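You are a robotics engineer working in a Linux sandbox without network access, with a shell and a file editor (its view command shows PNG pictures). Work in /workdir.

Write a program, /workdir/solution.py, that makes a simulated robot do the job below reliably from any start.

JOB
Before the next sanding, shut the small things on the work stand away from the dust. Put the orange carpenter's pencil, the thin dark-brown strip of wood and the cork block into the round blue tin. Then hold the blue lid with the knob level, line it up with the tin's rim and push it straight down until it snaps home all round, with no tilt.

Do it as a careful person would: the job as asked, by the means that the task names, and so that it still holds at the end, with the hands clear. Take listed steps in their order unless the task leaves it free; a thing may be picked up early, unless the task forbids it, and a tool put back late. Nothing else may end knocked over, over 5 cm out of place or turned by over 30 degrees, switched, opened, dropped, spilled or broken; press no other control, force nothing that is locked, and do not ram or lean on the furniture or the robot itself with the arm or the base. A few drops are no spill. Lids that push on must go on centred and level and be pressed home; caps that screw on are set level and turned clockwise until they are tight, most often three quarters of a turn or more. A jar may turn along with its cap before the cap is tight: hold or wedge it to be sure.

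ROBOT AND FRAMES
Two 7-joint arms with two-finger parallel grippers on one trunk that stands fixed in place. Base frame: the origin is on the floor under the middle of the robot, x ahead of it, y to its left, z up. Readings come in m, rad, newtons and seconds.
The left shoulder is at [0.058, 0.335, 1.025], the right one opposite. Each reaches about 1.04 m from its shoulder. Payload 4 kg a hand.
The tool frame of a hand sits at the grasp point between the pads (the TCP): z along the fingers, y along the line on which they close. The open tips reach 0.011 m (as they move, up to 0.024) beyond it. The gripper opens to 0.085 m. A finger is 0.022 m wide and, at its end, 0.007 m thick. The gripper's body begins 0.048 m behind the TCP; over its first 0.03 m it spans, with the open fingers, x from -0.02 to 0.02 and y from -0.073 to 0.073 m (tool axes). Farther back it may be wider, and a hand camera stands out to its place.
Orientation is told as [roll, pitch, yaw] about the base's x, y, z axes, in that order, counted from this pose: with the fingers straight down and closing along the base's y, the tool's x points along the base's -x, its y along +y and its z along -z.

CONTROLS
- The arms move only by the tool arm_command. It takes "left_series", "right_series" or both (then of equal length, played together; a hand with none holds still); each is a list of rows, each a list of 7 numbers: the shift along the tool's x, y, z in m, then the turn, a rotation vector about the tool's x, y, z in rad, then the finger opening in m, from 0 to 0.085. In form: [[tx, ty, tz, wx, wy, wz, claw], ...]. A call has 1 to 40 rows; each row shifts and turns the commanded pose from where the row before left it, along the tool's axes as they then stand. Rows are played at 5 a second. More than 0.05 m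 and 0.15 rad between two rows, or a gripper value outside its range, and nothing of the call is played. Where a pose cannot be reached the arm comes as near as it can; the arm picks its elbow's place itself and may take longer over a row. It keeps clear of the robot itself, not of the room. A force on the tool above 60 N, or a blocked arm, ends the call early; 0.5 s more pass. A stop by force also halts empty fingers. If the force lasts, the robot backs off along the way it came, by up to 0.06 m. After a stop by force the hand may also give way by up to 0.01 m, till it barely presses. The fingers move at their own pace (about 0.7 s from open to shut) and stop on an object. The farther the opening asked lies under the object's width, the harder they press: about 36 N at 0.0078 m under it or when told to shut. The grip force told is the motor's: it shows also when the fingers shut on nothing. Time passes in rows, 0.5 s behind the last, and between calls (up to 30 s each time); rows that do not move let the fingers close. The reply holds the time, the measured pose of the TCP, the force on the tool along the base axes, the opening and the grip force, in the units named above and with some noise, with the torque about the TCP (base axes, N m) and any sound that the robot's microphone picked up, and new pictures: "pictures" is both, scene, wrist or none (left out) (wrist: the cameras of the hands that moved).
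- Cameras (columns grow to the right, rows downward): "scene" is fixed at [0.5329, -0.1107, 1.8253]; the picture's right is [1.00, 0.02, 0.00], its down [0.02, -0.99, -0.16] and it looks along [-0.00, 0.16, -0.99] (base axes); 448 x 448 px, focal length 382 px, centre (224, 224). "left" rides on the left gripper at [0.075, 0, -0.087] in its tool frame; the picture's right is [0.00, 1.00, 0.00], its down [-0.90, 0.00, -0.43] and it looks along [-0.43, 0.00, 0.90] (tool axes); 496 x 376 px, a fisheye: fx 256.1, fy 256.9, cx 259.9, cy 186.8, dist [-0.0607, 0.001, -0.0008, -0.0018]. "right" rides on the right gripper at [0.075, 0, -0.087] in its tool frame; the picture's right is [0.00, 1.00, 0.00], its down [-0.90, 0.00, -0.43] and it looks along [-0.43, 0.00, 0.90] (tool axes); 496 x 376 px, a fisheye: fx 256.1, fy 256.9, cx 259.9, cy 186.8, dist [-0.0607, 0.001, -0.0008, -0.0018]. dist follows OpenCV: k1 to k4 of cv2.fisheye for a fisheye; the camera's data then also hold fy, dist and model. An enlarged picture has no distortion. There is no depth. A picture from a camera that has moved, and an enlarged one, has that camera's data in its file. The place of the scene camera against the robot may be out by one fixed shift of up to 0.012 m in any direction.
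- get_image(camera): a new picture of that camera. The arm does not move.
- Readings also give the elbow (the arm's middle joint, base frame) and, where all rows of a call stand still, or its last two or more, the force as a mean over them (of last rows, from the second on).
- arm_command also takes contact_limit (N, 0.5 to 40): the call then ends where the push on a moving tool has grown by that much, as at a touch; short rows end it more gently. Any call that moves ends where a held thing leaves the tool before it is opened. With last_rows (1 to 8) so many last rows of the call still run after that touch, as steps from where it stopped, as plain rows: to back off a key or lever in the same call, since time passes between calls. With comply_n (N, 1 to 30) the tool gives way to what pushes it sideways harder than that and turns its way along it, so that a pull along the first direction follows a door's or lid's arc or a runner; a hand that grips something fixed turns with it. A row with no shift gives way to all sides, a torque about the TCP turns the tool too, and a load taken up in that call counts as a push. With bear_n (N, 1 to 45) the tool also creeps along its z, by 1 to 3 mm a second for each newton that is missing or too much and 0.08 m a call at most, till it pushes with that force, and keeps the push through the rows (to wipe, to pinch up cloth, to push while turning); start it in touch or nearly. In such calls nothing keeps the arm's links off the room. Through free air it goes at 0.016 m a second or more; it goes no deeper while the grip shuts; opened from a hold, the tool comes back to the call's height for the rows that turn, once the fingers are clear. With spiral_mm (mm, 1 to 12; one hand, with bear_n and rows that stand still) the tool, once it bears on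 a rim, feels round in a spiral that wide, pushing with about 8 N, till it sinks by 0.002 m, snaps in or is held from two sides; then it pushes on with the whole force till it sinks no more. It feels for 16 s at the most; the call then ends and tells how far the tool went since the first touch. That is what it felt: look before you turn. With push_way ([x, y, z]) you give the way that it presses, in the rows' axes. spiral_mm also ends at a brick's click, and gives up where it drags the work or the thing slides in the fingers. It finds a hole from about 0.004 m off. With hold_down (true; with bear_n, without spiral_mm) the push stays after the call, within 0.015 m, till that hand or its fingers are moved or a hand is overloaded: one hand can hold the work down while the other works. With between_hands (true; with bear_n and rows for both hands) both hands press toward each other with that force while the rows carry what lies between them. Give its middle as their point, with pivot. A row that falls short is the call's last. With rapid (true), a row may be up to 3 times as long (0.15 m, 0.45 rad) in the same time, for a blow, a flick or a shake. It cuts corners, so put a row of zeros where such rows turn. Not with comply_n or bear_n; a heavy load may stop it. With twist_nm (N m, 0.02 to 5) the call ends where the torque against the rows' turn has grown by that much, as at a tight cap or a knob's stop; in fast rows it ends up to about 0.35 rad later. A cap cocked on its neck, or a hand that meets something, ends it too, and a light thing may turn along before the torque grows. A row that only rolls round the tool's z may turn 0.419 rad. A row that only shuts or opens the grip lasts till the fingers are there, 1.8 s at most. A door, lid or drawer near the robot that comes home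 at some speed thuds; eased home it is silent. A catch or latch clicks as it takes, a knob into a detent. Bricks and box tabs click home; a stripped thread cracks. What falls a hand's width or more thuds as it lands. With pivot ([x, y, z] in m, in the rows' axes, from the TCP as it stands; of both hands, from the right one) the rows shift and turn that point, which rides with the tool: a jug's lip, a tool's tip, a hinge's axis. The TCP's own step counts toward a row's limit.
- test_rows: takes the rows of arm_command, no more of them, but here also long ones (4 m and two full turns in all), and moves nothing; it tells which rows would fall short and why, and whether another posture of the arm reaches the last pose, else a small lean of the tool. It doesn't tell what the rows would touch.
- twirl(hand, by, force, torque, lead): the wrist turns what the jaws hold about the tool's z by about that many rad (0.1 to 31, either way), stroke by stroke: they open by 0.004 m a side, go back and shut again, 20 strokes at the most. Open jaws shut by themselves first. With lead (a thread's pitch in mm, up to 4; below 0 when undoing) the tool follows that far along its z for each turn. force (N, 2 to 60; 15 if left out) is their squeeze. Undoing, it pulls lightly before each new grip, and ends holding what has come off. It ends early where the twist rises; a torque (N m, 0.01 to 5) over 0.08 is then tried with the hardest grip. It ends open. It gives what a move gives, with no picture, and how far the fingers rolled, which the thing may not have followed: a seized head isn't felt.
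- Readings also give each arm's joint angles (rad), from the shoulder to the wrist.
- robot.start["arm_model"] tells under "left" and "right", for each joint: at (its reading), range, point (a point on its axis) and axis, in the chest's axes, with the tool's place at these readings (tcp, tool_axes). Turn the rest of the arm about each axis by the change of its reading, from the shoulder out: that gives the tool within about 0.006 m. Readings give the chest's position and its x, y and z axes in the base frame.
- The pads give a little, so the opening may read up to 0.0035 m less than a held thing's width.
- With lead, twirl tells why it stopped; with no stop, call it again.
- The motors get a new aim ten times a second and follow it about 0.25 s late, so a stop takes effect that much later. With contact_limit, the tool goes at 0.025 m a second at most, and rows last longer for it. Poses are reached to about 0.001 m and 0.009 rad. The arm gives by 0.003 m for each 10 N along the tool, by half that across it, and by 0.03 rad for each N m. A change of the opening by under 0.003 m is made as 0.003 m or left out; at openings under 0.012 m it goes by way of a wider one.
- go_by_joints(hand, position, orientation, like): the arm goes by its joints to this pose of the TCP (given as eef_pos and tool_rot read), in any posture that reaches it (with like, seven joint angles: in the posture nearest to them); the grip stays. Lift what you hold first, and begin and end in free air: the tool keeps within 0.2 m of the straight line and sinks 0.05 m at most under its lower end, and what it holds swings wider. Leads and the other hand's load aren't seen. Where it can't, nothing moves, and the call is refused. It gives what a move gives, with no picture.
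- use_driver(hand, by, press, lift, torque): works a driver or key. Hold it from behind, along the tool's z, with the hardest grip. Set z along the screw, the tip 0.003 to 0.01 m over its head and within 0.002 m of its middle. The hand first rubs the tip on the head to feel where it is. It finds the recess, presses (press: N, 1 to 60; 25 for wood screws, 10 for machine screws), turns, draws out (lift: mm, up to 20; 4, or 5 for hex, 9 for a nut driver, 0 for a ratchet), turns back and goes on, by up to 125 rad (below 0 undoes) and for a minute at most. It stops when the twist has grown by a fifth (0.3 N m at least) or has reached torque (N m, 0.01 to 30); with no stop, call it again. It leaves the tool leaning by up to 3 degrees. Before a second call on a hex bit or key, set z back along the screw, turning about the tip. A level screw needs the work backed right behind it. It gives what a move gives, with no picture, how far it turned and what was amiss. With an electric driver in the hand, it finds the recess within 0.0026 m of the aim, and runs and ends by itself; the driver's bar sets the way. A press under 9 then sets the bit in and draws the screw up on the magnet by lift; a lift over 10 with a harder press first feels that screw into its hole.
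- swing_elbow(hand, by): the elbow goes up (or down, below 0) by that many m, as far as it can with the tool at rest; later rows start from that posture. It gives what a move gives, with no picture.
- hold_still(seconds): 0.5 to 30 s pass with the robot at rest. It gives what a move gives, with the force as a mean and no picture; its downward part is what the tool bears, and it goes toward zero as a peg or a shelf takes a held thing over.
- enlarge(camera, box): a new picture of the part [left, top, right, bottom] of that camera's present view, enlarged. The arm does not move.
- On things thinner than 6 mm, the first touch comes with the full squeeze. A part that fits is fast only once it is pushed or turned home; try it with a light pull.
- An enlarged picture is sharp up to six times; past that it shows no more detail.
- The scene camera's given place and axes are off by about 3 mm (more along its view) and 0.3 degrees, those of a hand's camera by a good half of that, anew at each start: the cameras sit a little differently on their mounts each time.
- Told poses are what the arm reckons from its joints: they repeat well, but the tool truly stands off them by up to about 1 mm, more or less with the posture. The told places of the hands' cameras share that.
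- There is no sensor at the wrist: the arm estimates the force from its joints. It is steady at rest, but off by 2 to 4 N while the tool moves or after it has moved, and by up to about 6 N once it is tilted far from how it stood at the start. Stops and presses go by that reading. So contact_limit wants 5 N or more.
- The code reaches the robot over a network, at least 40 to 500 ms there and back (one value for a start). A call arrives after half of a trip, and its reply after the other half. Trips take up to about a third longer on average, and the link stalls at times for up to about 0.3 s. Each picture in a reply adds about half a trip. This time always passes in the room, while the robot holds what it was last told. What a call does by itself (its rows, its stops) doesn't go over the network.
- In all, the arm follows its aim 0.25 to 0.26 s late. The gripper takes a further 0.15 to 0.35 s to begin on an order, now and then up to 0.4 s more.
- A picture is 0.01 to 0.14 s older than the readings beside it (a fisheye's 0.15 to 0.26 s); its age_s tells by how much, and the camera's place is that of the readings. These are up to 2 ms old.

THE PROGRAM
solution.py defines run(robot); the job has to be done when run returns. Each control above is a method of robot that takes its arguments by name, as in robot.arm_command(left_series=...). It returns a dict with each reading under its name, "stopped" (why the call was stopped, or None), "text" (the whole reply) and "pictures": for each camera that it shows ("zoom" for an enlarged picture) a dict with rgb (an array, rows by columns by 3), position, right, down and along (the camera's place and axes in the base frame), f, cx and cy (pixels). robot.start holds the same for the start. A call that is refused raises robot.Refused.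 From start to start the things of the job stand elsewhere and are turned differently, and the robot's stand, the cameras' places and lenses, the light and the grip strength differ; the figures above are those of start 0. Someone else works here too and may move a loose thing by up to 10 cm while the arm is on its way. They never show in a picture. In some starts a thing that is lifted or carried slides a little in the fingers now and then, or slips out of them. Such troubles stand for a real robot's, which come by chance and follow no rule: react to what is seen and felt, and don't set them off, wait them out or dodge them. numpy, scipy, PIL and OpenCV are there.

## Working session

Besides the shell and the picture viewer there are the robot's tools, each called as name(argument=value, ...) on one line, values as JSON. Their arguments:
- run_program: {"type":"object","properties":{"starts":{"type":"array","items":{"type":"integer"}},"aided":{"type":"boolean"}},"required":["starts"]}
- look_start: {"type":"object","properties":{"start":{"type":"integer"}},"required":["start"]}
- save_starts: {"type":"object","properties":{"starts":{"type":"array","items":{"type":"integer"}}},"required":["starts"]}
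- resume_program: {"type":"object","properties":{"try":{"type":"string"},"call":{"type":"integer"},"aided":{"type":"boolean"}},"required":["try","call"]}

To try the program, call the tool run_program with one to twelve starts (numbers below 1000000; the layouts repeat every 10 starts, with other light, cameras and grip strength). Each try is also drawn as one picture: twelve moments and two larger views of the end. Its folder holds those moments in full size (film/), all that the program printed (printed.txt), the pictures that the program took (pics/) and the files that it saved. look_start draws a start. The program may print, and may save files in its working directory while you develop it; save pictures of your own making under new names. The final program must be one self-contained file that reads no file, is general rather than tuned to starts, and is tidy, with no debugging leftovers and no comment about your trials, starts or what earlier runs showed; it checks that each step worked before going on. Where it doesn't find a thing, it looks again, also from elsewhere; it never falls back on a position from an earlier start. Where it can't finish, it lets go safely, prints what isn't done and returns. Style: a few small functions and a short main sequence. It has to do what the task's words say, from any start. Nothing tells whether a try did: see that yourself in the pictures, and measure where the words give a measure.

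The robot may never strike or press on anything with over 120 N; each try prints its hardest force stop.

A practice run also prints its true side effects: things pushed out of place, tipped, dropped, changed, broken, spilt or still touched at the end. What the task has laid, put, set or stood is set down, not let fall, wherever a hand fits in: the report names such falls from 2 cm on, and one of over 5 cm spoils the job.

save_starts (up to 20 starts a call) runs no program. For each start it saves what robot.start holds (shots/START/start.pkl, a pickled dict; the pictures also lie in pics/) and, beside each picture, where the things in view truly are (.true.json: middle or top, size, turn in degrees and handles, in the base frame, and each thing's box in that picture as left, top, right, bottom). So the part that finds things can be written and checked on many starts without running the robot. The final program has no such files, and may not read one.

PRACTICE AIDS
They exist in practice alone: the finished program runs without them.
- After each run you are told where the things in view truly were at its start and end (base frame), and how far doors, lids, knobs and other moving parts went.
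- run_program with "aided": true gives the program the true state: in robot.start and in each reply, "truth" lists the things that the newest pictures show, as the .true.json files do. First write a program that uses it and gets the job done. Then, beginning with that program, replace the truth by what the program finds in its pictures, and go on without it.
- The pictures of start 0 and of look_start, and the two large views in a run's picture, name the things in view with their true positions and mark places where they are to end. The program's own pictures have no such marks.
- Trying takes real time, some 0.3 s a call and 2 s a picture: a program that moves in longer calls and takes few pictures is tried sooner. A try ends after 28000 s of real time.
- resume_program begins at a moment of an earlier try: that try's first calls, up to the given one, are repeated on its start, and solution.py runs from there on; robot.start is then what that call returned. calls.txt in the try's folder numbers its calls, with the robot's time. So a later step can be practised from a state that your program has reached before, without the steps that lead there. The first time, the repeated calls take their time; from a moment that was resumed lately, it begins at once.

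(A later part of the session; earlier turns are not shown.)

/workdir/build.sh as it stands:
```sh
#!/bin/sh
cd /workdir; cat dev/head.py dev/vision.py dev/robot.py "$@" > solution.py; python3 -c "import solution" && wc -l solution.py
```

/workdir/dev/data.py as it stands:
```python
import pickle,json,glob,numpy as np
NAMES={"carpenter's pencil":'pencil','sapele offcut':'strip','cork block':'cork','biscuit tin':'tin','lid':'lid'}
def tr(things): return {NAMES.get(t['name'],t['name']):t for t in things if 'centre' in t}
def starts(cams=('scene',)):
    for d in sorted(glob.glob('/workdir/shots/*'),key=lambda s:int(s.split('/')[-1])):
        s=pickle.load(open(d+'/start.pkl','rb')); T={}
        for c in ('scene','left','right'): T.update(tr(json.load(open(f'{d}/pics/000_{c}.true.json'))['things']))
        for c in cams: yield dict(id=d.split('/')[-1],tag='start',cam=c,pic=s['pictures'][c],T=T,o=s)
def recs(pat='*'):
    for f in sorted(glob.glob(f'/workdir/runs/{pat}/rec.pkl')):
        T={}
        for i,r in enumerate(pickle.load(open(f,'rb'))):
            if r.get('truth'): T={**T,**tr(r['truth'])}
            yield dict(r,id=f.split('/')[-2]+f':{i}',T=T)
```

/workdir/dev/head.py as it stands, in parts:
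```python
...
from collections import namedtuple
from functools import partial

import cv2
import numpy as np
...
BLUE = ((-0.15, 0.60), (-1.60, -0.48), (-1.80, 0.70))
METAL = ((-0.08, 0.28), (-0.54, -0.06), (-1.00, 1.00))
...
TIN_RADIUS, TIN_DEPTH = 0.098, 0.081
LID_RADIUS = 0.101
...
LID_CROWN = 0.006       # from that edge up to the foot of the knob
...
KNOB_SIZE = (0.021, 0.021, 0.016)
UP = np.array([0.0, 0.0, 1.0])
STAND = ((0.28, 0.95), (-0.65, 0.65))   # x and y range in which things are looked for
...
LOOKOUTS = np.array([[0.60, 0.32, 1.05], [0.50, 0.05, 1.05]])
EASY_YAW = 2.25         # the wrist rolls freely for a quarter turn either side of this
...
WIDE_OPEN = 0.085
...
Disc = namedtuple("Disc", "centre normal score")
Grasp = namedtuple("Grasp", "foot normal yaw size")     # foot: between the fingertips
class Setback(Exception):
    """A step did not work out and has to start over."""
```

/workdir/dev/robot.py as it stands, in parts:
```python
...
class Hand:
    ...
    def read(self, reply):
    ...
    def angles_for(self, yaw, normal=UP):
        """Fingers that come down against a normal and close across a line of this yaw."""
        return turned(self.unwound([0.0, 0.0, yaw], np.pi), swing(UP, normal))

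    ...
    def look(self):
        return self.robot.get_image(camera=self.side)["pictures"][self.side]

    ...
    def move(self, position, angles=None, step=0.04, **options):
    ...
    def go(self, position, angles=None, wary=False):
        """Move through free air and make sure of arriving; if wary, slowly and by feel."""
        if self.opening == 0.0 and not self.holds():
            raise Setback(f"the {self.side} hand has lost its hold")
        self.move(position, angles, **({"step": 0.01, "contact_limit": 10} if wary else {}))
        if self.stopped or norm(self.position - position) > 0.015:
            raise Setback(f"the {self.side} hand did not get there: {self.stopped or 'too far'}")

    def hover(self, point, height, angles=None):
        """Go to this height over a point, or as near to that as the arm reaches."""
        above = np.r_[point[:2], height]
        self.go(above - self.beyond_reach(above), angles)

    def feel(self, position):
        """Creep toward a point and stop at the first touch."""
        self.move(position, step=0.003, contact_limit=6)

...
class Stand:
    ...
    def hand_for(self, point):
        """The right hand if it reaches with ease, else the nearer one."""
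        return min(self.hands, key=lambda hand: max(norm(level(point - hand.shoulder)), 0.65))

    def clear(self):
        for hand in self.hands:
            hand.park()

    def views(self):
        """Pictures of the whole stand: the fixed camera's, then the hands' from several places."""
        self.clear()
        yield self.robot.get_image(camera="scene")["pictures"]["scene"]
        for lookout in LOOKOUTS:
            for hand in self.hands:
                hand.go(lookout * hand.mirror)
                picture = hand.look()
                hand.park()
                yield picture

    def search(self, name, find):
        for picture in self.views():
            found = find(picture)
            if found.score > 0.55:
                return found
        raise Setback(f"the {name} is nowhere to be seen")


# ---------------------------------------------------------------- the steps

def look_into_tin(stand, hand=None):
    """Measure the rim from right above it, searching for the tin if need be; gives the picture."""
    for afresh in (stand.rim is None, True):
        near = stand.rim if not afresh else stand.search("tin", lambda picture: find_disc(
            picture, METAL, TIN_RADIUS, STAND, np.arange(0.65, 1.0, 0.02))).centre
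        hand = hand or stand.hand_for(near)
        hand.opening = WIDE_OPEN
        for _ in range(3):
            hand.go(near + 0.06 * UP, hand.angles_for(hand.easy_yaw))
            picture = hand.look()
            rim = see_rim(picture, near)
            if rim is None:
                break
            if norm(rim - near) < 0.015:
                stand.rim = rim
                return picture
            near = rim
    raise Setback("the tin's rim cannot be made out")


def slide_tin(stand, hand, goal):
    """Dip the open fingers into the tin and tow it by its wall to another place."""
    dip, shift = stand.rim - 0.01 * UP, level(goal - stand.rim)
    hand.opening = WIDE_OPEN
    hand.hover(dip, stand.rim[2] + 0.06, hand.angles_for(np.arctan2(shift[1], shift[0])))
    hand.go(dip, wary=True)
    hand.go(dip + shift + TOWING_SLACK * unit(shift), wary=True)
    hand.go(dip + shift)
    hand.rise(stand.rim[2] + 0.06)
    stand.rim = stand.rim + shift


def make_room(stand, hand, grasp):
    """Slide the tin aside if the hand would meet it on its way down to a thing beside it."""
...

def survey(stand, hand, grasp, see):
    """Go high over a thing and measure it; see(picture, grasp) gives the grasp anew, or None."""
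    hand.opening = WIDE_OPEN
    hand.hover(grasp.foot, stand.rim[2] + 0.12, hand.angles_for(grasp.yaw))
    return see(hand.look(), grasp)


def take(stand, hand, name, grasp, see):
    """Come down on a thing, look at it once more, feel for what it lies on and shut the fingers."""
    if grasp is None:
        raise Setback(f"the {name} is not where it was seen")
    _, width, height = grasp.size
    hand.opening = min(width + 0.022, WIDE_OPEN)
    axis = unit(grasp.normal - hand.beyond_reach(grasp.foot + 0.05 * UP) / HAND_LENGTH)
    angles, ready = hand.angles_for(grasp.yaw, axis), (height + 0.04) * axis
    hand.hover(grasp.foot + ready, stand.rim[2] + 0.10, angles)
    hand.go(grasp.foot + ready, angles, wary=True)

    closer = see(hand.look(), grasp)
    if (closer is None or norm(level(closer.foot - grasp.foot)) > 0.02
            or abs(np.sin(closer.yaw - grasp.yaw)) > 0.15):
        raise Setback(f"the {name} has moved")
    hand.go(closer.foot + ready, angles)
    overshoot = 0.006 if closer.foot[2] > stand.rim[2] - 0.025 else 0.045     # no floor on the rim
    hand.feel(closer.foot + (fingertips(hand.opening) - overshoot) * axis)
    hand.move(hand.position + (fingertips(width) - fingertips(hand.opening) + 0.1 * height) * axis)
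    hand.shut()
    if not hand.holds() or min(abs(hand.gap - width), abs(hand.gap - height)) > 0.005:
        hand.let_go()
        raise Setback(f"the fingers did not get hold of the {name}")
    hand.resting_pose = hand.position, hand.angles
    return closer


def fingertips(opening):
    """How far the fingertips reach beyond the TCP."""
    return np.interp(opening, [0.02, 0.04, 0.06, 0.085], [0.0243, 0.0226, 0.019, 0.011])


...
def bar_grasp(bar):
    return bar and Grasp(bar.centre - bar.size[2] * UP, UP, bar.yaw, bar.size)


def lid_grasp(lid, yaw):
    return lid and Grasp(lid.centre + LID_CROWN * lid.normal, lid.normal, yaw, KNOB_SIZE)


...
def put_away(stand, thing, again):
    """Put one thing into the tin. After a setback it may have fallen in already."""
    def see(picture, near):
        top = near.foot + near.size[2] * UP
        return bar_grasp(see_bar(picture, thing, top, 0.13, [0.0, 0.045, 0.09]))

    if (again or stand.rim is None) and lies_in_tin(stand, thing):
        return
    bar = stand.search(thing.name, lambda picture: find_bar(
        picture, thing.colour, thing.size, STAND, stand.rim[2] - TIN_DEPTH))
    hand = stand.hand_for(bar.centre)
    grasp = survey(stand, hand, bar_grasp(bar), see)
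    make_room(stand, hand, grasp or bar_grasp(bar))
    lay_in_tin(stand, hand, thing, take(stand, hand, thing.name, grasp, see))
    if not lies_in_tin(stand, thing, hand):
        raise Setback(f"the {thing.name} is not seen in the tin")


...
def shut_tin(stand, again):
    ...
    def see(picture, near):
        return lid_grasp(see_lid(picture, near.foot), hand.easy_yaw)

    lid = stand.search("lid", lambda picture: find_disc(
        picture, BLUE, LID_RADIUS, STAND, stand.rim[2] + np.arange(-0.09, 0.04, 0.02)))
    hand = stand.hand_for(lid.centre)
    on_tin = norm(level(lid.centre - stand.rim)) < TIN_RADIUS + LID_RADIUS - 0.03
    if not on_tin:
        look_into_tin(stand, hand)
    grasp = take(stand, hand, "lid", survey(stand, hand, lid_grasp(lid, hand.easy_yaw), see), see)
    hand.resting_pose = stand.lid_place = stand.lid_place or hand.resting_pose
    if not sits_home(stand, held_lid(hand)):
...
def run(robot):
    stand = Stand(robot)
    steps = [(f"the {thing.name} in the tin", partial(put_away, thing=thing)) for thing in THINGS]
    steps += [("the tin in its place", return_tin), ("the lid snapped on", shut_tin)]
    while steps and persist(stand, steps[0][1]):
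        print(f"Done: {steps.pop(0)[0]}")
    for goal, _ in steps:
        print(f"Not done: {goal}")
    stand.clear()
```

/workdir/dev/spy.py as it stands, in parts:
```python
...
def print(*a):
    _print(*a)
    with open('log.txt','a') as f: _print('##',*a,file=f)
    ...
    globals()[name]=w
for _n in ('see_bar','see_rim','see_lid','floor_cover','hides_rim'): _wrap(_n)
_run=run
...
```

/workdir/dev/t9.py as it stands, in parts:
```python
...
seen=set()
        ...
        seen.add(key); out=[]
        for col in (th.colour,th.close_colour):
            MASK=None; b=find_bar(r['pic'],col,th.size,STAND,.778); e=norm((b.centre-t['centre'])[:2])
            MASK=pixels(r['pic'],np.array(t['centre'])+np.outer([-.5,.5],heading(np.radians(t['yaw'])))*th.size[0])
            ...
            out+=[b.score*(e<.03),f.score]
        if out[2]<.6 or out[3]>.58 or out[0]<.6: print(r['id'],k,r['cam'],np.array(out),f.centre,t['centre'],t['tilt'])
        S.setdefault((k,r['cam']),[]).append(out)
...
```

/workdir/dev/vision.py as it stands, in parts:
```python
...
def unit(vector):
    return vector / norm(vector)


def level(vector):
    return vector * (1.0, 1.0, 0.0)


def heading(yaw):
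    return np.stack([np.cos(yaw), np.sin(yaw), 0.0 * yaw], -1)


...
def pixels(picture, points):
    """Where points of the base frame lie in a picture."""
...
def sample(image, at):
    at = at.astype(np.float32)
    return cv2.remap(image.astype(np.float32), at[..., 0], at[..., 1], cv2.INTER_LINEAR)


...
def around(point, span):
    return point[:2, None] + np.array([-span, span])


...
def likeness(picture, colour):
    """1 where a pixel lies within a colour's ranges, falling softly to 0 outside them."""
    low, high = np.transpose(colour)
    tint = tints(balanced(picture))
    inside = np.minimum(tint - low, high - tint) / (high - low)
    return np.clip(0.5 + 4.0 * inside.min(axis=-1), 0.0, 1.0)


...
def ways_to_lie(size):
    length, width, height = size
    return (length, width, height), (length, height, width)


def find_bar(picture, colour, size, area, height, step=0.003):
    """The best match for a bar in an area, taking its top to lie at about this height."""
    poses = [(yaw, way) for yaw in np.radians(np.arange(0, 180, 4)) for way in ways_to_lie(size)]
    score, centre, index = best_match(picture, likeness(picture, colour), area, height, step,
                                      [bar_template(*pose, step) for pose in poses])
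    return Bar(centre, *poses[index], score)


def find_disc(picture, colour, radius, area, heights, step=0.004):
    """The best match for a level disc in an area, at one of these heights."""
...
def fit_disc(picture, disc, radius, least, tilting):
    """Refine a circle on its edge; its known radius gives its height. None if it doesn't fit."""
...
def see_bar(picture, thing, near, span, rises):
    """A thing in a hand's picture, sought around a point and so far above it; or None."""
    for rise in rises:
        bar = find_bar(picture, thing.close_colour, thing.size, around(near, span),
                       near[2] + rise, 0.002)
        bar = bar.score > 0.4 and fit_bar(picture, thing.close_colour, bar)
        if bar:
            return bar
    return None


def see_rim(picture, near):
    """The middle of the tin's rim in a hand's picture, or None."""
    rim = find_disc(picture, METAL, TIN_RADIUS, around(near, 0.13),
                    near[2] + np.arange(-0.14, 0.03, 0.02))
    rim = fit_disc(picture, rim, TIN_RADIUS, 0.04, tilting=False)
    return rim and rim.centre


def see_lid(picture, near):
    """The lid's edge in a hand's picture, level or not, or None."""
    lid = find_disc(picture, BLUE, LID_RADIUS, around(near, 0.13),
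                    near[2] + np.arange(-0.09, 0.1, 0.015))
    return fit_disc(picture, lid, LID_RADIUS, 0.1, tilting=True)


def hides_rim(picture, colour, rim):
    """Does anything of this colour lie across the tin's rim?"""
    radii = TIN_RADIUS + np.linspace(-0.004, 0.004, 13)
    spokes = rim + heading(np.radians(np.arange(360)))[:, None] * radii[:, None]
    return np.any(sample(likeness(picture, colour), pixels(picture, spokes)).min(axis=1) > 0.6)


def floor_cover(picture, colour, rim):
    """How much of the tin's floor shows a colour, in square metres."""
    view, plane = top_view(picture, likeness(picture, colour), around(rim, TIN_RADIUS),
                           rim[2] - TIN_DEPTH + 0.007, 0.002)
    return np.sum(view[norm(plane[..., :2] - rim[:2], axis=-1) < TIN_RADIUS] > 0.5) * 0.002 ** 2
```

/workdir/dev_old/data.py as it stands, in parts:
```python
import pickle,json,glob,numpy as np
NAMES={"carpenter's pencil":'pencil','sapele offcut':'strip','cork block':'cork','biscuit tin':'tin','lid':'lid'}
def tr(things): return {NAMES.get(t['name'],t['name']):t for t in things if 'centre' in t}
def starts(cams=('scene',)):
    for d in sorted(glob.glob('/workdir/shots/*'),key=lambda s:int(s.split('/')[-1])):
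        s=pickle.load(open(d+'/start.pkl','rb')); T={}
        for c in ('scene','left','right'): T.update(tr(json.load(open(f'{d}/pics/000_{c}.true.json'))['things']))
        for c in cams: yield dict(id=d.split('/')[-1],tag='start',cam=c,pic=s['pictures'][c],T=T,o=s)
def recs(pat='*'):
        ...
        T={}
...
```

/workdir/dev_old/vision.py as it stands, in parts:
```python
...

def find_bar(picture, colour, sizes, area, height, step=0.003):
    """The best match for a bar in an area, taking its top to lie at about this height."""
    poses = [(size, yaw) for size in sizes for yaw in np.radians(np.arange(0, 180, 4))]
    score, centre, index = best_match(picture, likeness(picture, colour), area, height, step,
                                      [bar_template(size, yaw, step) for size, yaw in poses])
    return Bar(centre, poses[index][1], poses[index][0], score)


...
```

```bash
cd /workdir && cat > dev/t12.py <<'E'
import sys,time; sys.path.insert(0,'dev')
from data import *
exec(open('dev/head.py').read()+open('dev/vision.py').read())
np.set_printoptions(precision=2,suppress=True,linewidth=170)
def knob(picture,lid):
    top=lid.centre+(LID_CROWN+KNOB_SIZE[2]-0.003)*lid.normal
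    return sample(likeness(picture,BLUE),pixels(picture,top+0.005*heading(np.arange(6.0))[None])).mean()
S={}; seen=set()
for r in recs(sys.argv[1]):
    if r['cam']=='scene' or not ('shut_tin' in r['tag'] or 'lid' in r['tag']) or 'look_into' in r['tag'] or 'views' in r['tag']: continue
    pic=r['pic'];t=r['T']['lid']; c=np.array(t['centre'])-.0045*UP
    key=(r['id'].split(':')[0],r['tag'],tuple(np.round(c,2)),tuple(np.round(pic['position'],2)))
    if key in seen: continue
    seen.add(key)
    rough=find_disc(pic,BLUE,LID_RADIUS,around(c,.13),c[2]+np.arange(-0.09,0.1,0.015)); out=[]
    for nrm in [UP]+([unit(UP+.5*heading(y)) for y in np.arange(4)*np.pi/2] if t['tilt']>4 else []):
        l=fit_disc(pic,rough._replace(normal=nrm),LID_RADIUS,.1,True)
        out.append([norm(level(l.centre-c))*1000,np.degrees(np.arccos(l.normal[2])),knob(pic,l),l.score] if l else [99,99,9,0])
    if t['tilt']>4: print(r['id'],r['tag'][:18],t['tilt'],' '.join('(%.0f %.0f %.2f %.2f)'%tuple(o) for o in out))
    else: S.setdefault(r['tag'],[]).append(out[0])
for k,v in sorted(S.items()): v=np.array(v); print(k,len(v),v.min(0),v.max(0))
E
python3 dev/t12.py '01[0156]*'
```

```text
011_start24:31 look<take<shut_tin 8 (3 8 0.00 0.86) (3 8 0.00 0.86) (3 8 0.00 0.86) (3 8 0.00 0.86) (3 8 0.00 0.86)
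011_start24:32 look<take<shut_tin 8 (4 8 0.00 0.87) (4 8 0.00 0.87) (4 8 0.00 0.87) (4 8 0.00 0.87) (4 8 0.00 0.87)
011_start24:33 look<held_lid<shut 7 (4 7 0.00 0.75) (4 7 0.00 0.75) (4 7 0.00 0.75) (4 7 0.00 0.75) (4 7 0.00 0.75)
011_start25:37 look<take<shut_tin 27 (5 26 0.00 0.86) (5 26 0.00 0.85) (5 26 0.00 0.86) (5 26 0.00 0.85) (5 26 0.00 0.84)
011_start25:38 look<take<shut_tin 27 (2 28 0.00 0.86) (45 28 1.00 0.91) (2 28 0.00 0.86) (2 28 0.00 0.86) (2 28 0.00 0.86)
011_start25:39 look<held_lid<shut 28 (2 28 0.00 0.75) (3 28 0.00 0.74) (2 28 0.00 0.74) (3 27 0.00 0.74) (99 99 9.00 0.00)
016_start21:41 look<survey<shut_t 30 (2 28 0.00 0.87) (2 28 0.00 0.87) (42 49 1.00 0.77) (2 28 0.00 0.87) (2 28 0.00 0.87)
016_start21:42 look<take<shut_tin 30 (41 25 1.00 0.92) (41 25 1.00 0.92) (41 25 1.00 0.92) (41 25 1.00 0.91) (1 30 0.00 0.87)
016_start21:47 look<survey<shut_t 30 (2 28 0.00 0.84) (2 28 0.00 0.85) (43 49 1.00 0.76) (2 28 0.00 0.84) (2 28 0.00 0.84)
016_start21:51 look<take<shut_tin 30 (41 25 1.00 0.91) (41 25 1.00 0.91) (41 25 1.00 0.91) (41 25 1.00 0.91) (99 99 9.00 0.00)
016_start26:44 look<survey<shut_t 29 (4 28 0.00 0.86) (4 28 0.00 0.86) (4 28 0.00 0.86) (4 28 0.00 0.86) (4 28 0.00 0.86)
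016_start26:45 look<take<shut_tin 29 (42 26 1.00 0.90) (42 26 1.00 0.90) (2 29 0.00 0.87) (2 29 0.00 0.87) (2 29 0.00 0.87)
016_start26:47 look<survey<shut_t 29 (4 28 0.00 0.88) (4 28 0.00 0.87) (4 28 0.00 0.88) (4 28 0.00 0.88) (4 28 0.00 0.88)
016_start26:55 look<held_lid<shut 29 (52 29 1.00 0.84) (1 29 0.00 0.62) (1 30 0.00 0.76) (2 28 0.00 0.74) (3 29 0.00 0.75)
016_start27:41 look<survey<shut_t 34 (8 32 0.04 0.76) (8 32 0.04 0.76) (49 54 1.00 0.67) (8 32 0.04 0.76) (8 32 0.04 0.76)
016_start27:42 look<take<shut_tin 34 (45 21 1.00 0.90) (45 21 1.00 0.90) (45 21 1.00 0.90) (45 21 1.00 0.90) (3 34 0.00 0.86)
016_start29:44 look<survey<shut_t 11 (0 12 0.00 0.98) (0 12 0.00 0.98) (0 12 0.00 0.98) (0 12 0.00 0.98) (0 12 0.00 0.98)
016_start29:45 look<take<shut_tin 11 (0 11 0.00 0.86) (0 11 0.00 0.86) (0 11 0.00 0.86) (0 11 0.00 0.86) (0 11 0.00 0.86)
016_start29:46 look<held_lid<shut 11 (0 11 0.00 0.73) (0 11 0.00 0.73) (0 11 0.00 0.73) (0 11 0.00 0.73) (0 11 0.00 0.74)
look<held_lid<line_up 25 [0.38 0.   0.   0.73] [4.9  3.27 0.   0.76]
look<held_lid<shut_tin 19 [0.1  0.   0.   0.73] [4.89 0.   0.   0.76]
look<shut_tin 15 [0.64 0.   0.   0.87] [5.66 0.   0.   0.89]
look<survey<shut_tin 5 [0.51 0.   0.   1.  ] [3.26 0.   0.01 1.  ]
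look<take<shut_tin 35 [0.27 0.   0.   0.86] [6.06 0.   0.   1.  ]
```

```bash
cd /workdir && python3 - <<'E'
v=open('dev/vision.py').read()
def repv(a,b):
    global v
    assert v.count(a)==1,a
    v=v.replace(a,b)
a=v.index('def see_lid'); b=v.index('def hides_rim')
v=v[:a]+'''def see_lid(picture, near):
    """The lid's edge in a hand's picture, or None. Of two poses that fit, the knob tells which."""
    lid = find_disc(picture, BLUE, LID_RADIUS, around(near, 0.13),
                    near[2] + np.arange(-0.09, 0.1, 0.015))
    for _ in range(2):
        lid = fit_disc(picture, lid, LID_RADIUS, 0.1, tilting=True)
        if lid is None or shows_knob(picture, lid):
            return lid
        lid = look_alike(picture, lid, LID_RADIUS)
    return None


def shows_knob(picture, lid):
    top = lid.centre + (LID_CROWN + KNOB_SIZE[2]) * lid.normal + 0.005 * heading(np.arange(6.0))
    return sample(likeness(picture, BLUE), pixels(picture, top[None])).mean() < 0.7


def look_alike(picture, disc, radius):
    """The other pose in which a circle shows the same outline to the camera."""
    sight = disc.centre - picture["position"]
    spoke = radius * unit(sight - (sight @ disc.normal) * disc.normal)
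    turn = Rotation.from_rotvec(np.pi * unit(unit(sight + spoke) + unit(sight - spoke)))
    return Disc(picture["position"] + turn.apply(sight), turn.apply(disc.normal), disc.score)


'''+v[b:]
repv("np.linspace(-0.004, 0.004, 13)","np.linspace(-0.007, 0.001, 13)")
repv('''def find_bar(picture, colour, size, area, height, step=0.003):''','''def find_bar(picture, colour, sizes, area, height, step=0.003):''')
repv("(yaw, way) for yaw in np.radians(np.arange(0, 180, 4)) for way in ways_to_lie(size)","(yaw, size) for size in sizes for yaw in np.radians(np.arange(0, 180, 4))")
repv("thing.close_colour, thing.size, around(near, span)","thing.close_colour, ways_to_lie(thing.size), around(near, span)")
open('dev/vision.py','w').write(v)

r=open('dev/robot.py').read()
def rep(a,b):
    global r
    assert r.count(a)==1,a
    r=r.replace(a,b)
a=r.index('    def views('); b=r.index('def slide_tin')
r=r[:a]+'''    def views(self):
        """Pictures of the whole stand: the fixed camera's, then the hands' from several places."""
        self.clear()
        yield self.robot.get_image(camera="scene")["pictures"]["scene"]
        for lookout, hand in product(LOOKOUTS, self.hands):
            self.clear()
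            hand.go(lookout * hand.mirror)
            yield hand.look()

    def sightings(self, *finders):
        """One likely place of a thing after another, for as long as more are asked for."""
        for picture in self.views():
            for find in finders:
                found = find(picture)
                if found.score > 0.55:
                    self.clear()
                    yield found


# ---------------------------------------------------------------- the steps

def look_into_tin(stand, hand=None):
    """Measure the rim from right above it, searching for the tin if need be; gives the picture."""
    tins = stand.sightings(lambda picture: find_disc(
        picture, METAL, TIN_RADIUS, STAND, np.arange(0.65, 1.0, 0.02)))
    for near in chain([] if stand.rim is None else [stand.rim], (tin.centre for tin in tins)):
        hand = hand or stand.hand_for(near)
        hand.opening = WIDE_OPEN
        for _ in range(3):
            hand.go(near + 0.06 * UP, hand.angles_for(hand.easy_yaw))
            picture = hand.look()
            rim = see_rim(picture, near)
            if rim is None:
                break
            if norm(rim - near) < 0.015:
                stand.rim = rim
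                return picture
            near = rim
    raise Setback("the tin is nowhere to be seen")


'''+r[b:]
a=r.index('def survey('); b=r.index('def take(')
r=r[:a]+'''def locate(stand, name, guesses, see):
    """Go over each guessed grasp till see(picture, guess) confirms one; gives hand and grasp."""
    for guess in guesses:
        hand = stand.hand_for(guess.foot)
        hand.opening = WIDE_OPEN
        hand.hover(guess.foot, stand.rim[2] + 0.12, hand.angles_for(guess.yaw))
        grasp = see(hand.look(), guess)
        if grasp:
            return hand, grasp
    raise Setback(f"the {name} is nowhere to be seen")


'''+r[b:]
rep('''    if grasp is None:
        raise Setback(f"the {name} is not where it was seen")
''','')
rep('''    closer = see(hand.look(), grasp)
    if (closer is None or norm(level(closer.foot - grasp.foot)) > 0.02
            or abs(np.sin(closer.yaw - grasp.yaw)) > 0.15):
''','''    closer = see(hand.look(), grasp) or grasp
    if norm(level(closer.foot - grasp.foot)) > 0.02 or abs(np.sin(closer.yaw - grasp.yaw)) > 0.15:
''')
rep('''    overshoot = 0.006 if closer.foot[2] > stand.rim[2] - 0.025 else 0.045     # no floor on the rim
    hand.feel(closer.foot + (fingertips(hand.opening) - overshoot) * axis)
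''','''    landing = closer.foot + fingertips(hand.opening) * axis
    overshoot = 0.006 if closer.foot[2] > stand.rim[2] - 0.025 else 0.045     # no floor on the rim
    hand.feel(landing - overshoot * axis)
    if hand.position[2] > landing[2] + 0.007:       # a finger stands on something beside it
        hand.opening = width + 0.007
        hand.move(hand.position + 0.006 * axis)
        hand.feel(landing - overshoot * axis)
''')
rep('''def lid_grasp(lid, yaw):
    return lid and Grasp(lid.centre + LID_CROWN * lid.normal, lid.normal, yaw, KNOB_SIZE)''','''def lid_grasp(lid):
    return lid and Grasp(lid.centre + LID_CROWN * lid.normal, lid.normal, -EASY_YAW, KNOB_SIZE)''')
rep('''    bar = stand.search(thing.name, lambda picture: find_bar(
        picture, thing.colour, thing.size, STAND, stand.rim[2] - TIN_DEPTH))
    hand = stand.hand_for(bar.centre)
    grasp = survey(stand, hand, bar_grasp(bar), see)
    make_room(stand, hand, grasp or bar_grasp(bar))
''','''    top = stand.rim[2] - TIN_DEPTH
    bars = stand.sightings(
        lambda picture: find_bar(picture, thing.colour, [thing.size], STAND, top),
        lambda picture: find_bar(picture, thing.close_colour, ways_to_lie(thing.size), STAND, top))
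    hand, grasp = locate(stand, thing.name, map(bar_grasp, bars), see)
    make_room(stand, hand, grasp)
''')
rep('''        return lid_grasp(see_lid(picture, near.foot), hand.easy_yaw)

    lid = stand.search("lid", lambda picture: find_disc(
        picture, BLUE, LID_RADIUS, STAND, stand.rim[2] + np.arange(-0.09, 0.04, 0.02)))
    hand = stand.hand_for(lid.centre)
    on_tin = norm(level(lid.centre - stand.rim)) < TIN_RADIUS + LID_RADIUS - 0.03
    if not on_tin:
        look_into_tin(stand, hand)
    grasp = take(stand, hand, "lid", survey(stand, hand, lid_grasp(lid, hand.easy_yaw), see), see)
''','''        return lid_grasp(see_lid(picture, near.foot))

    lids = stand.sightings(lambda picture: find_disc(
        picture, BLUE, LID_RADIUS, STAND, stand.rim[2] + np.arange(-0.09, 0.04, 0.02)))
    hand, grasp = locate(stand, "lid", map(lid_grasp, lids), see)
    on_tin = grasp.foot[2] > stand.rim[2] - 0.045
    if not on_tin:
        look_into_tin(stand, hand)
    grasp = take(stand, hand, "lid", grasp, see)
''')
rep('''    steps += [("the tin in its place", return_tin), ("the lid snapped on", shut_tin)]
''','''    steps += [("the tin left where it stood", return_tin), ("the lid snapped on", shut_tin)]
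''')
open('dev/robot.py','w').write(r)
h=open('dev/head.py').read()
h=h.replace("from functools import partial\n","from functools import partial\nfrom itertools import chain, product\n")
open('dev/head.py','w').write(h)
E
cat > dev/t12.py <<'E'
import sys,time; sys.path.insert(0,'dev')
from data import *
exec(open('dev/head.py').read()+open('dev/vision.py').read())
np.set_printoptions(precision=2,suppress=True,linewidth=170)
S={}; seen=set()
for r in recs(sys.argv[1]):
    if r['cam']=='scene' or not ('shut_tin' in r['tag'] or 'lid' in r['tag']) or 'look_into' in r['tag'] or 'views' in r['tag']: continue
    pic=r['pic'];t=r['T']['lid']; c=np.array(t['centre'])-.0045*UP
    key=(r['id'].split(':')[0],r['tag'],tuple(np.round(c,2)),tuple(np.round(pic['position'],2)))
    if key in seen: continue
    seen.add(key); l=see_lid(pic,c)
    S.setdefault((r['tag'],t['tilt']>4),[]).append([norm(level(l.centre-c))*1000,np.degrees(np.arccos(l.normal[2]))-t['tilt'],l.score] if l else [99,99,0])
for k,v in sorted(S.items()): v=np.array(v); print(k,len(v),v.min(0),v.max(0))
E
python3 dev/t12.py '01[0156]*'; sed -i 's/for col in (th.colour,th.close_colour):/for col,sz in ((th.colour,[th.size]),(th.close_colour,ways_to_lie(th.size))):/; s/col,th.size,STAND/col,sz,STAND/g; s/if out\[2\]<.6 or out\[3\]>.58 or out\[0\]<.6/if out[1]>.45 or out[0]<.6/' dev/t9.py; python3 dev/t9.py | tail -20
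```

```text
('look<held_lid<line_up', False) 25 [ 0.38 -1.    0.73] [4.9  0.37 0.76]
('look<held_lid<shut_tin', False) 19 [0.1  0.   0.73] [4.89 0.   0.76]
('look<held_lid<shut_tin', True) 4 [ 0.08 -0.11  0.73] [4.3  0.15 0.76]
('look<shut_tin', False) 15 [0.64 0.   0.87] [5.66 0.   0.89]
('look<survey<shut_tin', False) 5 [0.51 0.   1.  ] [3.26 0.   1.  ]
('look<survey<shut_tin', True) 6 [ 0.11 -1.88  0.76] [7.75 0.51 0.98]
('look<take<shut_tin', False) 35 [0.27 0.   0.86] [6.06 0.   1.  ]
('look<take<shut_tin', True) 9 [ 0.1  -1.33  0.86] [5.2  0.87 0.87]
18 strip scene [0.85 0.47 0.82 0.76] [ 0.73 -0.42  0.78] [0.684, -0.279, 0.759] 0
21 strip scene [0.88 0.49 0.86 0.62] [ 0.64 -0.22  0.78] [0.687, -0.398, 0.759] 0
22 strip scene [0.92 0.5  0.89 0.6 ] [ 0.64 -0.18  0.78] [0.695, -0.276, 0.759] 0
24 strip scene [0.93 0.45 0.87 0.81] [ 0.73 -0.41  0.78] [0.686, -0.278, 0.759] 0
27 strip scene [0.93 0.45 0.85 0.58] [ 0.69 -0.13  0.78] [0.736, -0.256, 0.759] 0
34 strip scene [0.94 0.46 0.91 0.59] [ 0.65 -0.17  0.78] [0.686, -0.278, 0.759] 0
38 strip scene [0.93 0.52 0.89 0.66] [ 0.72 -0.41  0.78] [0.684, -0.279, 0.759] 0
010_start0:0 strip scene [0.95 0.46 0.95 0.64] [ 0.73 -0.37  0.78] [0.675, -0.22, 0.759] 0
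016_start21:0 strip scene [0.88 0.49 0.85 0.62] [ 0.64 -0.22  0.78] [0.687, -0.398, 0.759] 0
016_start21:21 strip scene [0.97 0.49 0.96 0.56] [ 0.77 -0.4   0.78] [0.54, -0.118, 0.775] 166
016_start26:19 strip scene [0.   0.34 0.   0.58] [ 0.81 -0.44  0.78] [0.442, 0.077, 0.862] 0
016_start27:19 strip scene [0.87 0.51 0.81 0.61] [0.44 0.18 0.78] [0.498, 0.09, 0.862] 0
016_start28:0 strip scene [0.89 0.46 0.85 0.66] [ 0.73 -0.43  0.78] [0.684, -0.279, 0.759] 0
016_start28:7 pencil scene [0.41 0.12 0.79 0.57] [ 0.68 -0.25  0.78] [0.543, -0.057, 0.778] 89
016_start32:7 pencil scene [0.   0.09 0.   0.57] [ 0.68 -0.3   0.78] [0.468, 0.017, 0.862] 0
016_start34:0 strip scene [0.94 0.47 0.9  0.59] [ 0.65 -0.17  0.78] [0.686, -0.278, 0.759] 0
016_start34:6 pencil scene [0.42 0.09 0.82 0.58] [ 0.69 -0.25  0.78] [0.541, -0.054, 0.775] 11
016_start34:19 strip scene [0.83 0.47 0.7  0.62] [0.39 0.09 0.78] [0.521, -0.025, 0.777] 180
('pencil', 'scene') 67 [0.   0.06 0.   0.53] [0.94 0.16 0.94 0.78]
('strip', 'scene') 64 [0.   0.29 0.   0.56] [0.97 0.54 0.97 0.81]
```

```bash
cd /workdir && sed -i "s/'see_bar','see_rim'/'see_bar','see_rim'/" dev/spy.py && ./build.sh dev/spy.py dev/drop.py && python3 -m pyflakes solution.py 2>/dev/null | head
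```

```text
842 solution.py
```

run_program(starts=[21,23,27,28,32,34], aided=true)

```text
start 21: the program ran to its end; ended at 386 s after 169 calls; force stops 0; side effects: case cork was dropped, not set down; cork block was let fall 7 cm into its place; picture: runs/017_start21/film.png
truly, at the start (base frame, m): carpenter's pencil middle [0.662, -0.22, 0.759], turned -172.0 degrees; biscuit tin top [0.44, 0.0, 0.778], turned 180.0 degrees; sapele offcut middle [0.687, -0.398, 0.759], turned 95.0 degrees; cork block middle [0.7, 0.2, 0.771], turned 180.0 degrees; biscuit tin middle [0.44, 0.0, 0.816], turned 180.0 degrees; orbital sander switch middle [0.48, -0.47, 0.92], turned to 0.1 degrees (shut 0.0, open 50.0); orbital sander middle [0.464, -0.467, 0.841], turned -100.0 degrees; lid middle [0.45, -0.25, 0.791], turned 180.0 degrees; long MDF board middle [0.45, -0.24, 0.765], turned -79.0 degrees; 120 grit sanding disc middle [0.545, 0.225, 0.757], turned -160.0 degrees; worn sanding disc middle [0.68, -0.035, 0.757], turned -130.0 degrees
truly, at the end (base frame, m): cork block middle [0.455, 0.01, 0.815], turned 134.0 degrees; biscuit tin middle [0.44, 0.0, 0.816], turned 180.0 degrees; orbital sander switch middle [0.48, -0.47, 0.92], turned to -0.0 degrees (shut 0.0, open 50.0); orbital sander middle [0.464, -0.467, 0.841], turned -100.0 degrees; 120 grit sanding disc middle [0.475, -0.805, 0.757], turned -140.0 degrees; 180 grit sanding disc middle [0.6, -0.81, 0.757], turned 180.0 degrees; cordless work light switch middle [0.796, -0.66, 0.842], turned to -0.0 degrees (shut 0.0, open 50.0); work light's battery pack release key middle [0.774, -0.525, 0.802], turned to -0.0 degrees (shut 0.0, open 14.0); work light's battery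 pack middle [0.765, -0.467, 0.799], turned -171.0 degrees; cordless work light middle [0.786, -0.599, 0.796], turned -171.0 degrees
truly, parts that move: orbital sander switch turns from 0 (shut) to 50 (open) degrees: 0.1 at the start, 0 to 0.1 on the way, -0 at the end; cordless work light switch turns from 0 (shut) to 50 (open) degrees: -0 at the start, -0 to -0 on the way, -0 at the end; work light's battery pack release key turns from 0 (shut) to 14 (open) degrees: -0 at the start, -0 to -0 on the way, -0 at the end
Setback: the right hand did not get there: INJECTED: the held thing left the tool
Done: the pencil in the tin
Setback: the right hand did not get there: INJECTED: the held thing left the tool
Done: the wood strip in the tin
Setback: the left hand did not get there: INJECTED: the held thing left the tool
Done: the cork block in the tin
Done: the tin left where it stood
Setback: the right hand did not get there: INJECTED: the held thing left the tool
Setback: the lid lies askew on the tin
Done: the lid snapped on

start 23: the program ran to its end; ended at 421 s after 199 calls; force stops 0; side effects: none; picture: runs/017_start23/film.png
truly, at the start (base frame, m): carpenter's pencil middle [0.662, -0.17, 0.759], turned -172.0 degrees; biscuit tin top [0.44, 0.05, 0.778], turned 180.0 degrees; sapele offcut middle [0.672, -0.327, 0.759], turned 83.0 degrees; cork block middle [0.7, 0.25, 0.771], turned -180.0 degrees; biscuit tin middle [0.44, 0.05, 0.816], turned 180.0 degrees; orbital sander switch middle [0.481, -0.419, 0.92], turned to 0.1 degrees (shut 0.0, open 50.0); lid middle [0.45, -0.2, 0.791], turned 180.0 degrees; orbital sander middle [0.464, -0.417, 0.841], turned -100.0 degrees; 120 grit sanding disc middle [0.545,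 0.275, 0.757], turned -160.0 degrees; long MDF board middle [0.45, -0.19, 0.765], turned -79.0 degrees; worn sanding disc middle [0.68, 0.015, 0.757], turned -130.0 degrees
truly, at the end (base frame, m): carpenter's pencil middle [0.43, 0.061, 0.781], turned -138.0 degrees; biscuit tin top [0.44, 0.05, 0.778], turned 180.0 degrees; sapele offcut middle [0.555, -0.11, 0.759], turned 97.0 degrees; cork block middle [0.7, 0.25, 0.771], turned -180.0 degrees; biscuit tin middle [0.44, 0.05, 0.816], turned 180.0 degrees; orbital sander switch middle [0.481, -0.419, 0.92], turned to -0.0 degrees (shut 0.0, open 50.0); orbital sander middle [0.464, -0.417, 0.841], turned -100.0 degrees; 120 grit sanding disc middle [0.475, -0.755, 0.757], turned -140.0 degrees; 180 grit sanding disc middle [0.6, -0.76, 0.757], turned -180.0 degrees; cordless work light switch middle [0.796, -0.61, 0.842], turned to -0.0 degrees (shut 0.0, open 50.0); work light's battery pack release key middle [0.775, -0.474, 0.802], turned to -0.0 degrees (shut 0.0, open 14.0); cordless work light middle [0.786, -0.549, 0.796], turned -171.0 degrees; work light's battery pack middle [0.765, -0.417, 0.799], turned -171.0 degrees; 120 grit sanding disc middle [0.545, 0.275, 0.757], turned -160.0 degrees
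truly, parts that move: orbital sander switch turns from 0 (shut) to 50 (open) degrees: 0.1 at the start, 0 to 0.1 on the way, -0 at the end; cordless work light switch turns from 0 (shut) to 50 (open) degrees: -0 at the start, -0 to -0 on the way, -0 at the end; work light's battery pack release key turns from 0 (shut) to 14 (open) degrees: -0 at the start, -0 to -0 on the way, -0 at the end
Setback: the right hand did not get there: INJECTED: the held thing left the tool
Done: the pencil in the tin
Setback: the right hand did not get there: INJECTED: the held thing left the tool
Setback: the fingers did not get hold of the wood strip
Setback: the fingers did not get hold of the wood strip
Setback: the fingers did not get hold of the wood strip
Setback: the fingers did not get hold of the wood strip
Setback: the fingers did not get hold of the wood strip
Setback: the fingers did not get hold of the wood strip
Setback: the fingers did not get hold of the wood strip
Not done: the wood strip in the tin
Not done: the cork block in the tin
Not done: the tin left where it stood
Not done: the lid snapped on

start 27: the program ran to its end; ended at 462 s after 179 calls; force stops 0; side effects: biscuit tin was pushed out of place; picture: runs/017_start27/film.png
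truly, at the start (base frame, m): carpenter's pencil middle [0.712, -0.12, 0.759], turned -172.0 degrees; biscuit tin top [0.49, 0.1, 0.778], turned 180.0 degrees; sapele offcut middle [0.736, -0.256, 0.759], turned -99.0 degrees; cork block middle [0.75, 0.3, 0.771], turned 180.0 degrees; biscuit tin middle [0.49, 0.1, 0.816], turned 180.0 degrees; orbital sander switch middle [0.53, -0.37, 0.92], turned to 0.1 degrees (shut 0.0, open 50.0); lid middle [0.5, -0.15, 0.791], turned 180.0 degrees; long MDF board middle [0.5, -0.14, 0.765], turned -79.0 degrees
truly, at the end (base frame, m): carpenter's pencil middle [0.426, 0.172, 0.784], turned -138.0 degrees; biscuit tin top [0.437, 0.159, 0.778], turned 180.0 degrees; sapele offcut middle [0.496, 0.089, 0.862], turned -132.0 degrees; cork block middle [0.75, 0.3, 0.771], turned 180.0 degrees; biscuit tin middle [0.437, 0.159, 0.816], turned 180.0 degrees; orbital sander switch middle [0.53, -0.37, 0.92], turned to -0.0 degrees (shut 0.0, open 50.0); 120 grit sanding disc middle [0.525, -0.705, 0.757], turned -140.0 degrees; orbital sander middle [0.514, -0.367, 0.841], turned -100.0 degrees; 180 grit sanding disc middle [0.65, -0.71, 0.757], turned 180.0 degrees; 120 grit sanding disc middle [0.595, 0.325, 0.757], turned -160.0 degrees; cordless work light switch middle [0.846, -0.56, 0.842], turned to -0.0 degrees (shut 0.0, open 50.0)
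truly, parts that move: orbital sander switch turns from 0 (shut) to 50 (open) degrees: 0.1 at the start, 0 to 0.1 on the way, -0 at the end; cordless work light switch turns from 0 (shut) to 50 (open) degrees: -0 at the start, -0 to -0 on the way, -0 at the end
Setback: the right hand did not get there: INJECTED: the held thing left the tool
Setback: the tin stood in the way
Done: the pencil in the tin
Setback: the right hand did not get there: INJECTED: the held thing left the tool
Setback: the fingers did not get hold of the wood strip
Setback: the wood strip has moved
Setback: the wood strip has moved
Setback: the wood strip has moved
Setback: the wood strip has moved
Setback: the fingers did not get hold of the wood strip
Setback: the fingers did not get hold of the wood strip
Not done: the wood strip in the tin
Not done: the cork block in the tin
Not done: the tin left where it stood
Not done: the lid snapped on

start 28: the program ran to its end; ended at 540 s after 248 calls; force stops 0; side effects: none; picture: runs/017_start28/film.png
truly, at the start (base frame, m): carpenter's pencil middle [0.662, -0.17, 0.759], turned -172.0 degrees; biscuit tin top [0.44, 0.05, 0.778], turned 180.0 degrees; sapele offcut middle [0.684, -0.279, 0.759], turned 101.0 degrees; cork block middle [0.7, 0.25, 0.771], turned 180.0 degrees; biscuit tin middle [0.44, 0.05, 0.816], turned 180.0 degrees; orbital sander switch middle [0.48, -0.42, 0.92], turned to 0.1 degrees (shut 0.0, open 50.0); 120 grit sanding disc middle [0.545, 0.275, 0.757], turned -160.0 degrees; lid middle [0.45, -0.2, 0.791], turned 180.0 degrees; orbital sander middle [0.464, -0.417, 0.841], turned -100.0 degrees; long MDF board middle [0.45, -0.19, 0.765], turned -79.0 degrees; worn sanding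 disc middle [0.68, 0.015, 0.757], turned -130.0 degrees
truly, at the end (base frame, m): carpenter's pencil middle [0.435, 0.058, 0.784], turned -136.0 degrees; biscuit tin top [0.445, 0.046, 0.778], turned 179.0 degrees; sapele offcut middle [0.456, 0.035, 0.781], turned 43.0 degrees; cork block middle [0.446, 0.046, 0.804], turned 133.0 degrees; biscuit tin middle [0.445, 0.046, 0.816], turned 179.0 degrees; orbital sander switch middle [0.48, -0.42, 0.92], turned to -0.0 degrees (shut 0.0, open 50.0); orbital sander middle [0.464, -0.417, 0.841], turned -101.0 degrees; 120 grit sanding disc middle [0.475, -0.755, 0.757], turned -140.0 degrees; 180 grit sanding disc middle [0.6, -0.76, 0.757], turned 180.0 degrees; cordless work light switch middle [0.796, -0.61, 0.842], turned to -0.0 degrees (shut 0.0, open 50.0); work light's battery pack release key middle [0.774, -0.475, 0.802], turned to -0.0 degrees (shut 0.0, open 14.0); cordless work light middle [0.786, -0.549, 0.796], turned -171.0 degrees; work light's battery pack middle [0.765, -0.417, 0.799], turned -171.0 degrees; 120 grit sanding disc middle [0.545, 0.275, 0.757], turned -160.0 degrees
truly, parts that move: orbital sander switch turns from 0 (shut) to 50 (open) degrees: 0.1 at the start, 0 to 0.1 on the way, -0 at the end; cordless work light switch turns from 0 (shut) to 50 (open) degrees: -0 at the start, -0 to -0 on the way, -0 at the end; work light's battery pack release key turns from 0 (shut) to 14 (open) degrees: -0 at the start, -0 to -0 on the way, -0 at the end
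Setback: the right hand did not get there: INJECTED: the held thing left the tool
Setback: the tin stood in the way
Done: the pencil in the tin
Setback: the right hand did not get there: INJECTED: the held thing left the tool
Setback: the tin stood in the way
Done: the wood strip in the tin
Setback: the left hand did not get there: INJECTED: the held thing left the tool
Setback: the tin stood in the way
Done: the cork block in the tin
Done: the tin left where it stood
Setback: the right hand did not get there: INJECTED: the held thing left the tool
Setback: the lid lies askew on the tin
Done: the lid snapped on

start 32: the program ran to its end; ended at 420 s after 169 calls; force stops 0; side effects: none; picture: runs/017_start32/film.png
truly, at the start (base frame, m): carpenter's pencil middle [0.662, -0.17, 0.759], turned -172.0 degrees; biscuit tin top [0.44, 0.05, 0.778], turned 180.0 degrees; sapele offcut middle [0.695, -0.276, 0.759], turned -117.0 degrees; cork block middle [0.7, 0.25, 0.771], turned -180.0 degrees; biscuit tin middle [0.44, 0.05, 0.816], turned 180.0 degrees; orbital sander switch middle [0.481, -0.419, 0.92], turned to 0.1 degrees (shut 0.0, open 50.0); 120 grit sanding disc middle [0.545, 0.275, 0.757], turned -160.0 degrees; lid middle [0.45, -0.2, 0.791], turned 180.0 degrees; orbital sander middle [0.464, -0.417, 0.841], turned -100.0 degrees; long MDF board middle [0.45, -0.19, 0.765], turned -79.0 degrees; worn sanding disc middle [0.68, 0.015, 0.757], turned -130.0 degrees
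truly, at the end (base frame, m): carpenter's pencil middle [0.43, 0.062, 0.781], turned -138.0 degrees; biscuit tin top [0.441, 0.05, 0.778], turned -180.0 degrees; sapele offcut middle [0.462, 0.015, 0.781], turned -160.0 degrees; cork block middle [0.437, 0.054, 0.8], turned 133.0 degrees; biscuit tin middle [0.441, 0.05, 0.816], turned -180.0 degrees; orbital sander switch middle [0.481, -0.419, 0.92], turned to -0.0 degrees (shut 0.0, open 50.0); orbital sander middle [0.464, -0.417, 0.841], turned -100.0 degrees; 120 grit sanding disc middle [0.475, -0.755, 0.757], turned -140.0 degrees; 180 grit sanding disc middle [0.6, -0.76, 0.757], turned -180.0 degrees; cordless work light switch middle [0.796, -0.61, 0.842], turned to -0.0 degrees (shut 0.0, open 50.0); work light's battery pack release key middle [0.775, -0.474, 0.802], turned to -0.0 degrees (shut 0.0, open 14.0); cordless work light middle [0.786, -0.549, 0.796], turned -171.0 degrees; work light's battery pack middle [0.765, -0.417, 0.799], turned -171.0 degrees; 120 grit sanding disc middle [0.545, 0.275, 0.757], turned -160.0 degrees
truly, parts that move: orbital sander switch turns from 0 (shut) to 50 (open) degrees: 0.1 at the start, 0 to 0.1 on the way, -0 at the end; cordless work light switch turns from 0 (shut) to 50 (open) degrees: -0 at the start, -0 to -0 on the way, -0 at the end; work light's battery pack release key turns from 0 (shut) to 14 (open) degrees: -0 at the start, -0 to -0 on the way, -0 at the end
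Setback: the right hand did not get there: INJECTED: the held thing left the tool
Done: the pencil in the tin
Setback: the right hand did not get there: INJECTED: the held thing left the tool
Done: the wood strip in the tin
Setback: the left hand did not get there: INJECTED: the held thing left the tool
Done: the cork block in the tin
Done: the tin left where it stood
Setback: the right hand did not get there: INJECTED: the held thing left the tool
Setback: the lid lies askew on the tin
Done: the lid snapped on

start 34: the program ran to its end; ended at 472 s after 176 calls; force stops 0; side effects: biscuit tin was pushed out of place; picture: runs/017_start34/film.png
truly, at the start (base frame, m): carpenter's pencil middle [0.662, -0.17, 0.759], turned -172.0 degrees; biscuit tin top [0.44, 0.05, 0.778], turned 180.0 degrees; sapele offcut middle [0.686, -0.278, 0.759], turned 92.0 degrees; cork block middle [0.701, 0.215, 0.771], turned 91.0 degrees; biscuit tin middle [0.44, 0.05, 0.816], turned 180.0 degrees; orbital sander switch middle [0.48, -0.42, 0.92], turned to 0.1 degrees (shut 0.0, open 50.0); lid middle [0.45, -0.2, 0.791], turned 180.0 degrees; long MDF board middle [0.45, -0.19, 0.765], turned -79.0 degrees; orbital sander middle [0.464, -0.417, 0.841], turned -100.0 degrees; 120 grit sanding disc middle [0.545, 0.275, 0.757], turned -160.0 degrees; worn sanding disc middle [0.68, 0.015, 0.757], turned -130.0 degrees
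truly, at the end (base frame, m): carpenter's pencil middle [0.372, 0.117, 0.784], turned -136.0 degrees; biscuit tin top [0.383, 0.105, 0.778], turned 178.0 degrees; sapele offcut middle [0.484, 0.006, 0.777], turned 49.0 degrees; cork block middle [0.701, 0.215, 0.771], turned 91.0 degrees; biscuit tin middle [0.383, 0.105, 0.816], turned 178.0 degrees; orbital sander switch middle [0.48, -0.42, 0.92], turned to -0.0 degrees (shut 0.0, open 50.0); orbital sander middle [0.464, -0.417, 0.841], turned -101.0 degrees; 120 grit sanding disc middle [0.475, -0.755, 0.757], turned -140.0 degrees; 180 grit sanding disc middle [0.6, -0.76, 0.757], turned 180.0 degrees; cordless work light switch middle [0.796, -0.61, 0.842], turned to -0.0 degrees (shut 0.0, open 50.0); work light's battery pack release key middle [0.774, -0.475, 0.802], turned to -0.0 degrees (shut 0.0, open 14.0); cordless work light middle [0.786, -0.549, 0.796], turned -171.0 degrees; work light's battery pack middle [0.765, -0.417, 0.799], turned -171.0 degrees; 120 grit sanding disc middle [0.545, 0.275, 0.757], turned -160.0 degrees
truly, parts that move: orbital sander switch turns from 0 (shut) to 50 (open) degrees: 0.1 at the start, 0 to 0.1 on the way, -0 at the end; cordless work light switch turns from 0 (shut) to 50 (open) degrees: -0 at the start, -0 to -0 on the way, -0 at the end; work light's battery pack release key turns from 0 (shut) to 14 (open) degrees: -0 at the start, -0 to -0 on the way, -0 at the end
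Setback: the right hand did not get there: INJECTED: the held thing left the tool
Setback: the tin stood in the way
Done: the pencil in the tin
Setback: the right hand did not get there: INJECTED: the held thing left the tool
Setback: the tin stood in the way
Setback: the tin stood in the way
Setback: the tin stood in the way
Setback: the tin stood in the way
Setback: the tin stood in the way
Setback: the tin stood in the way
Setback: the tin stood in the way
Not done: the wood strip in the tin
Not done: the cork block in the tin
Not done: the tin left where it stood
Not done: the lid snapped on
```

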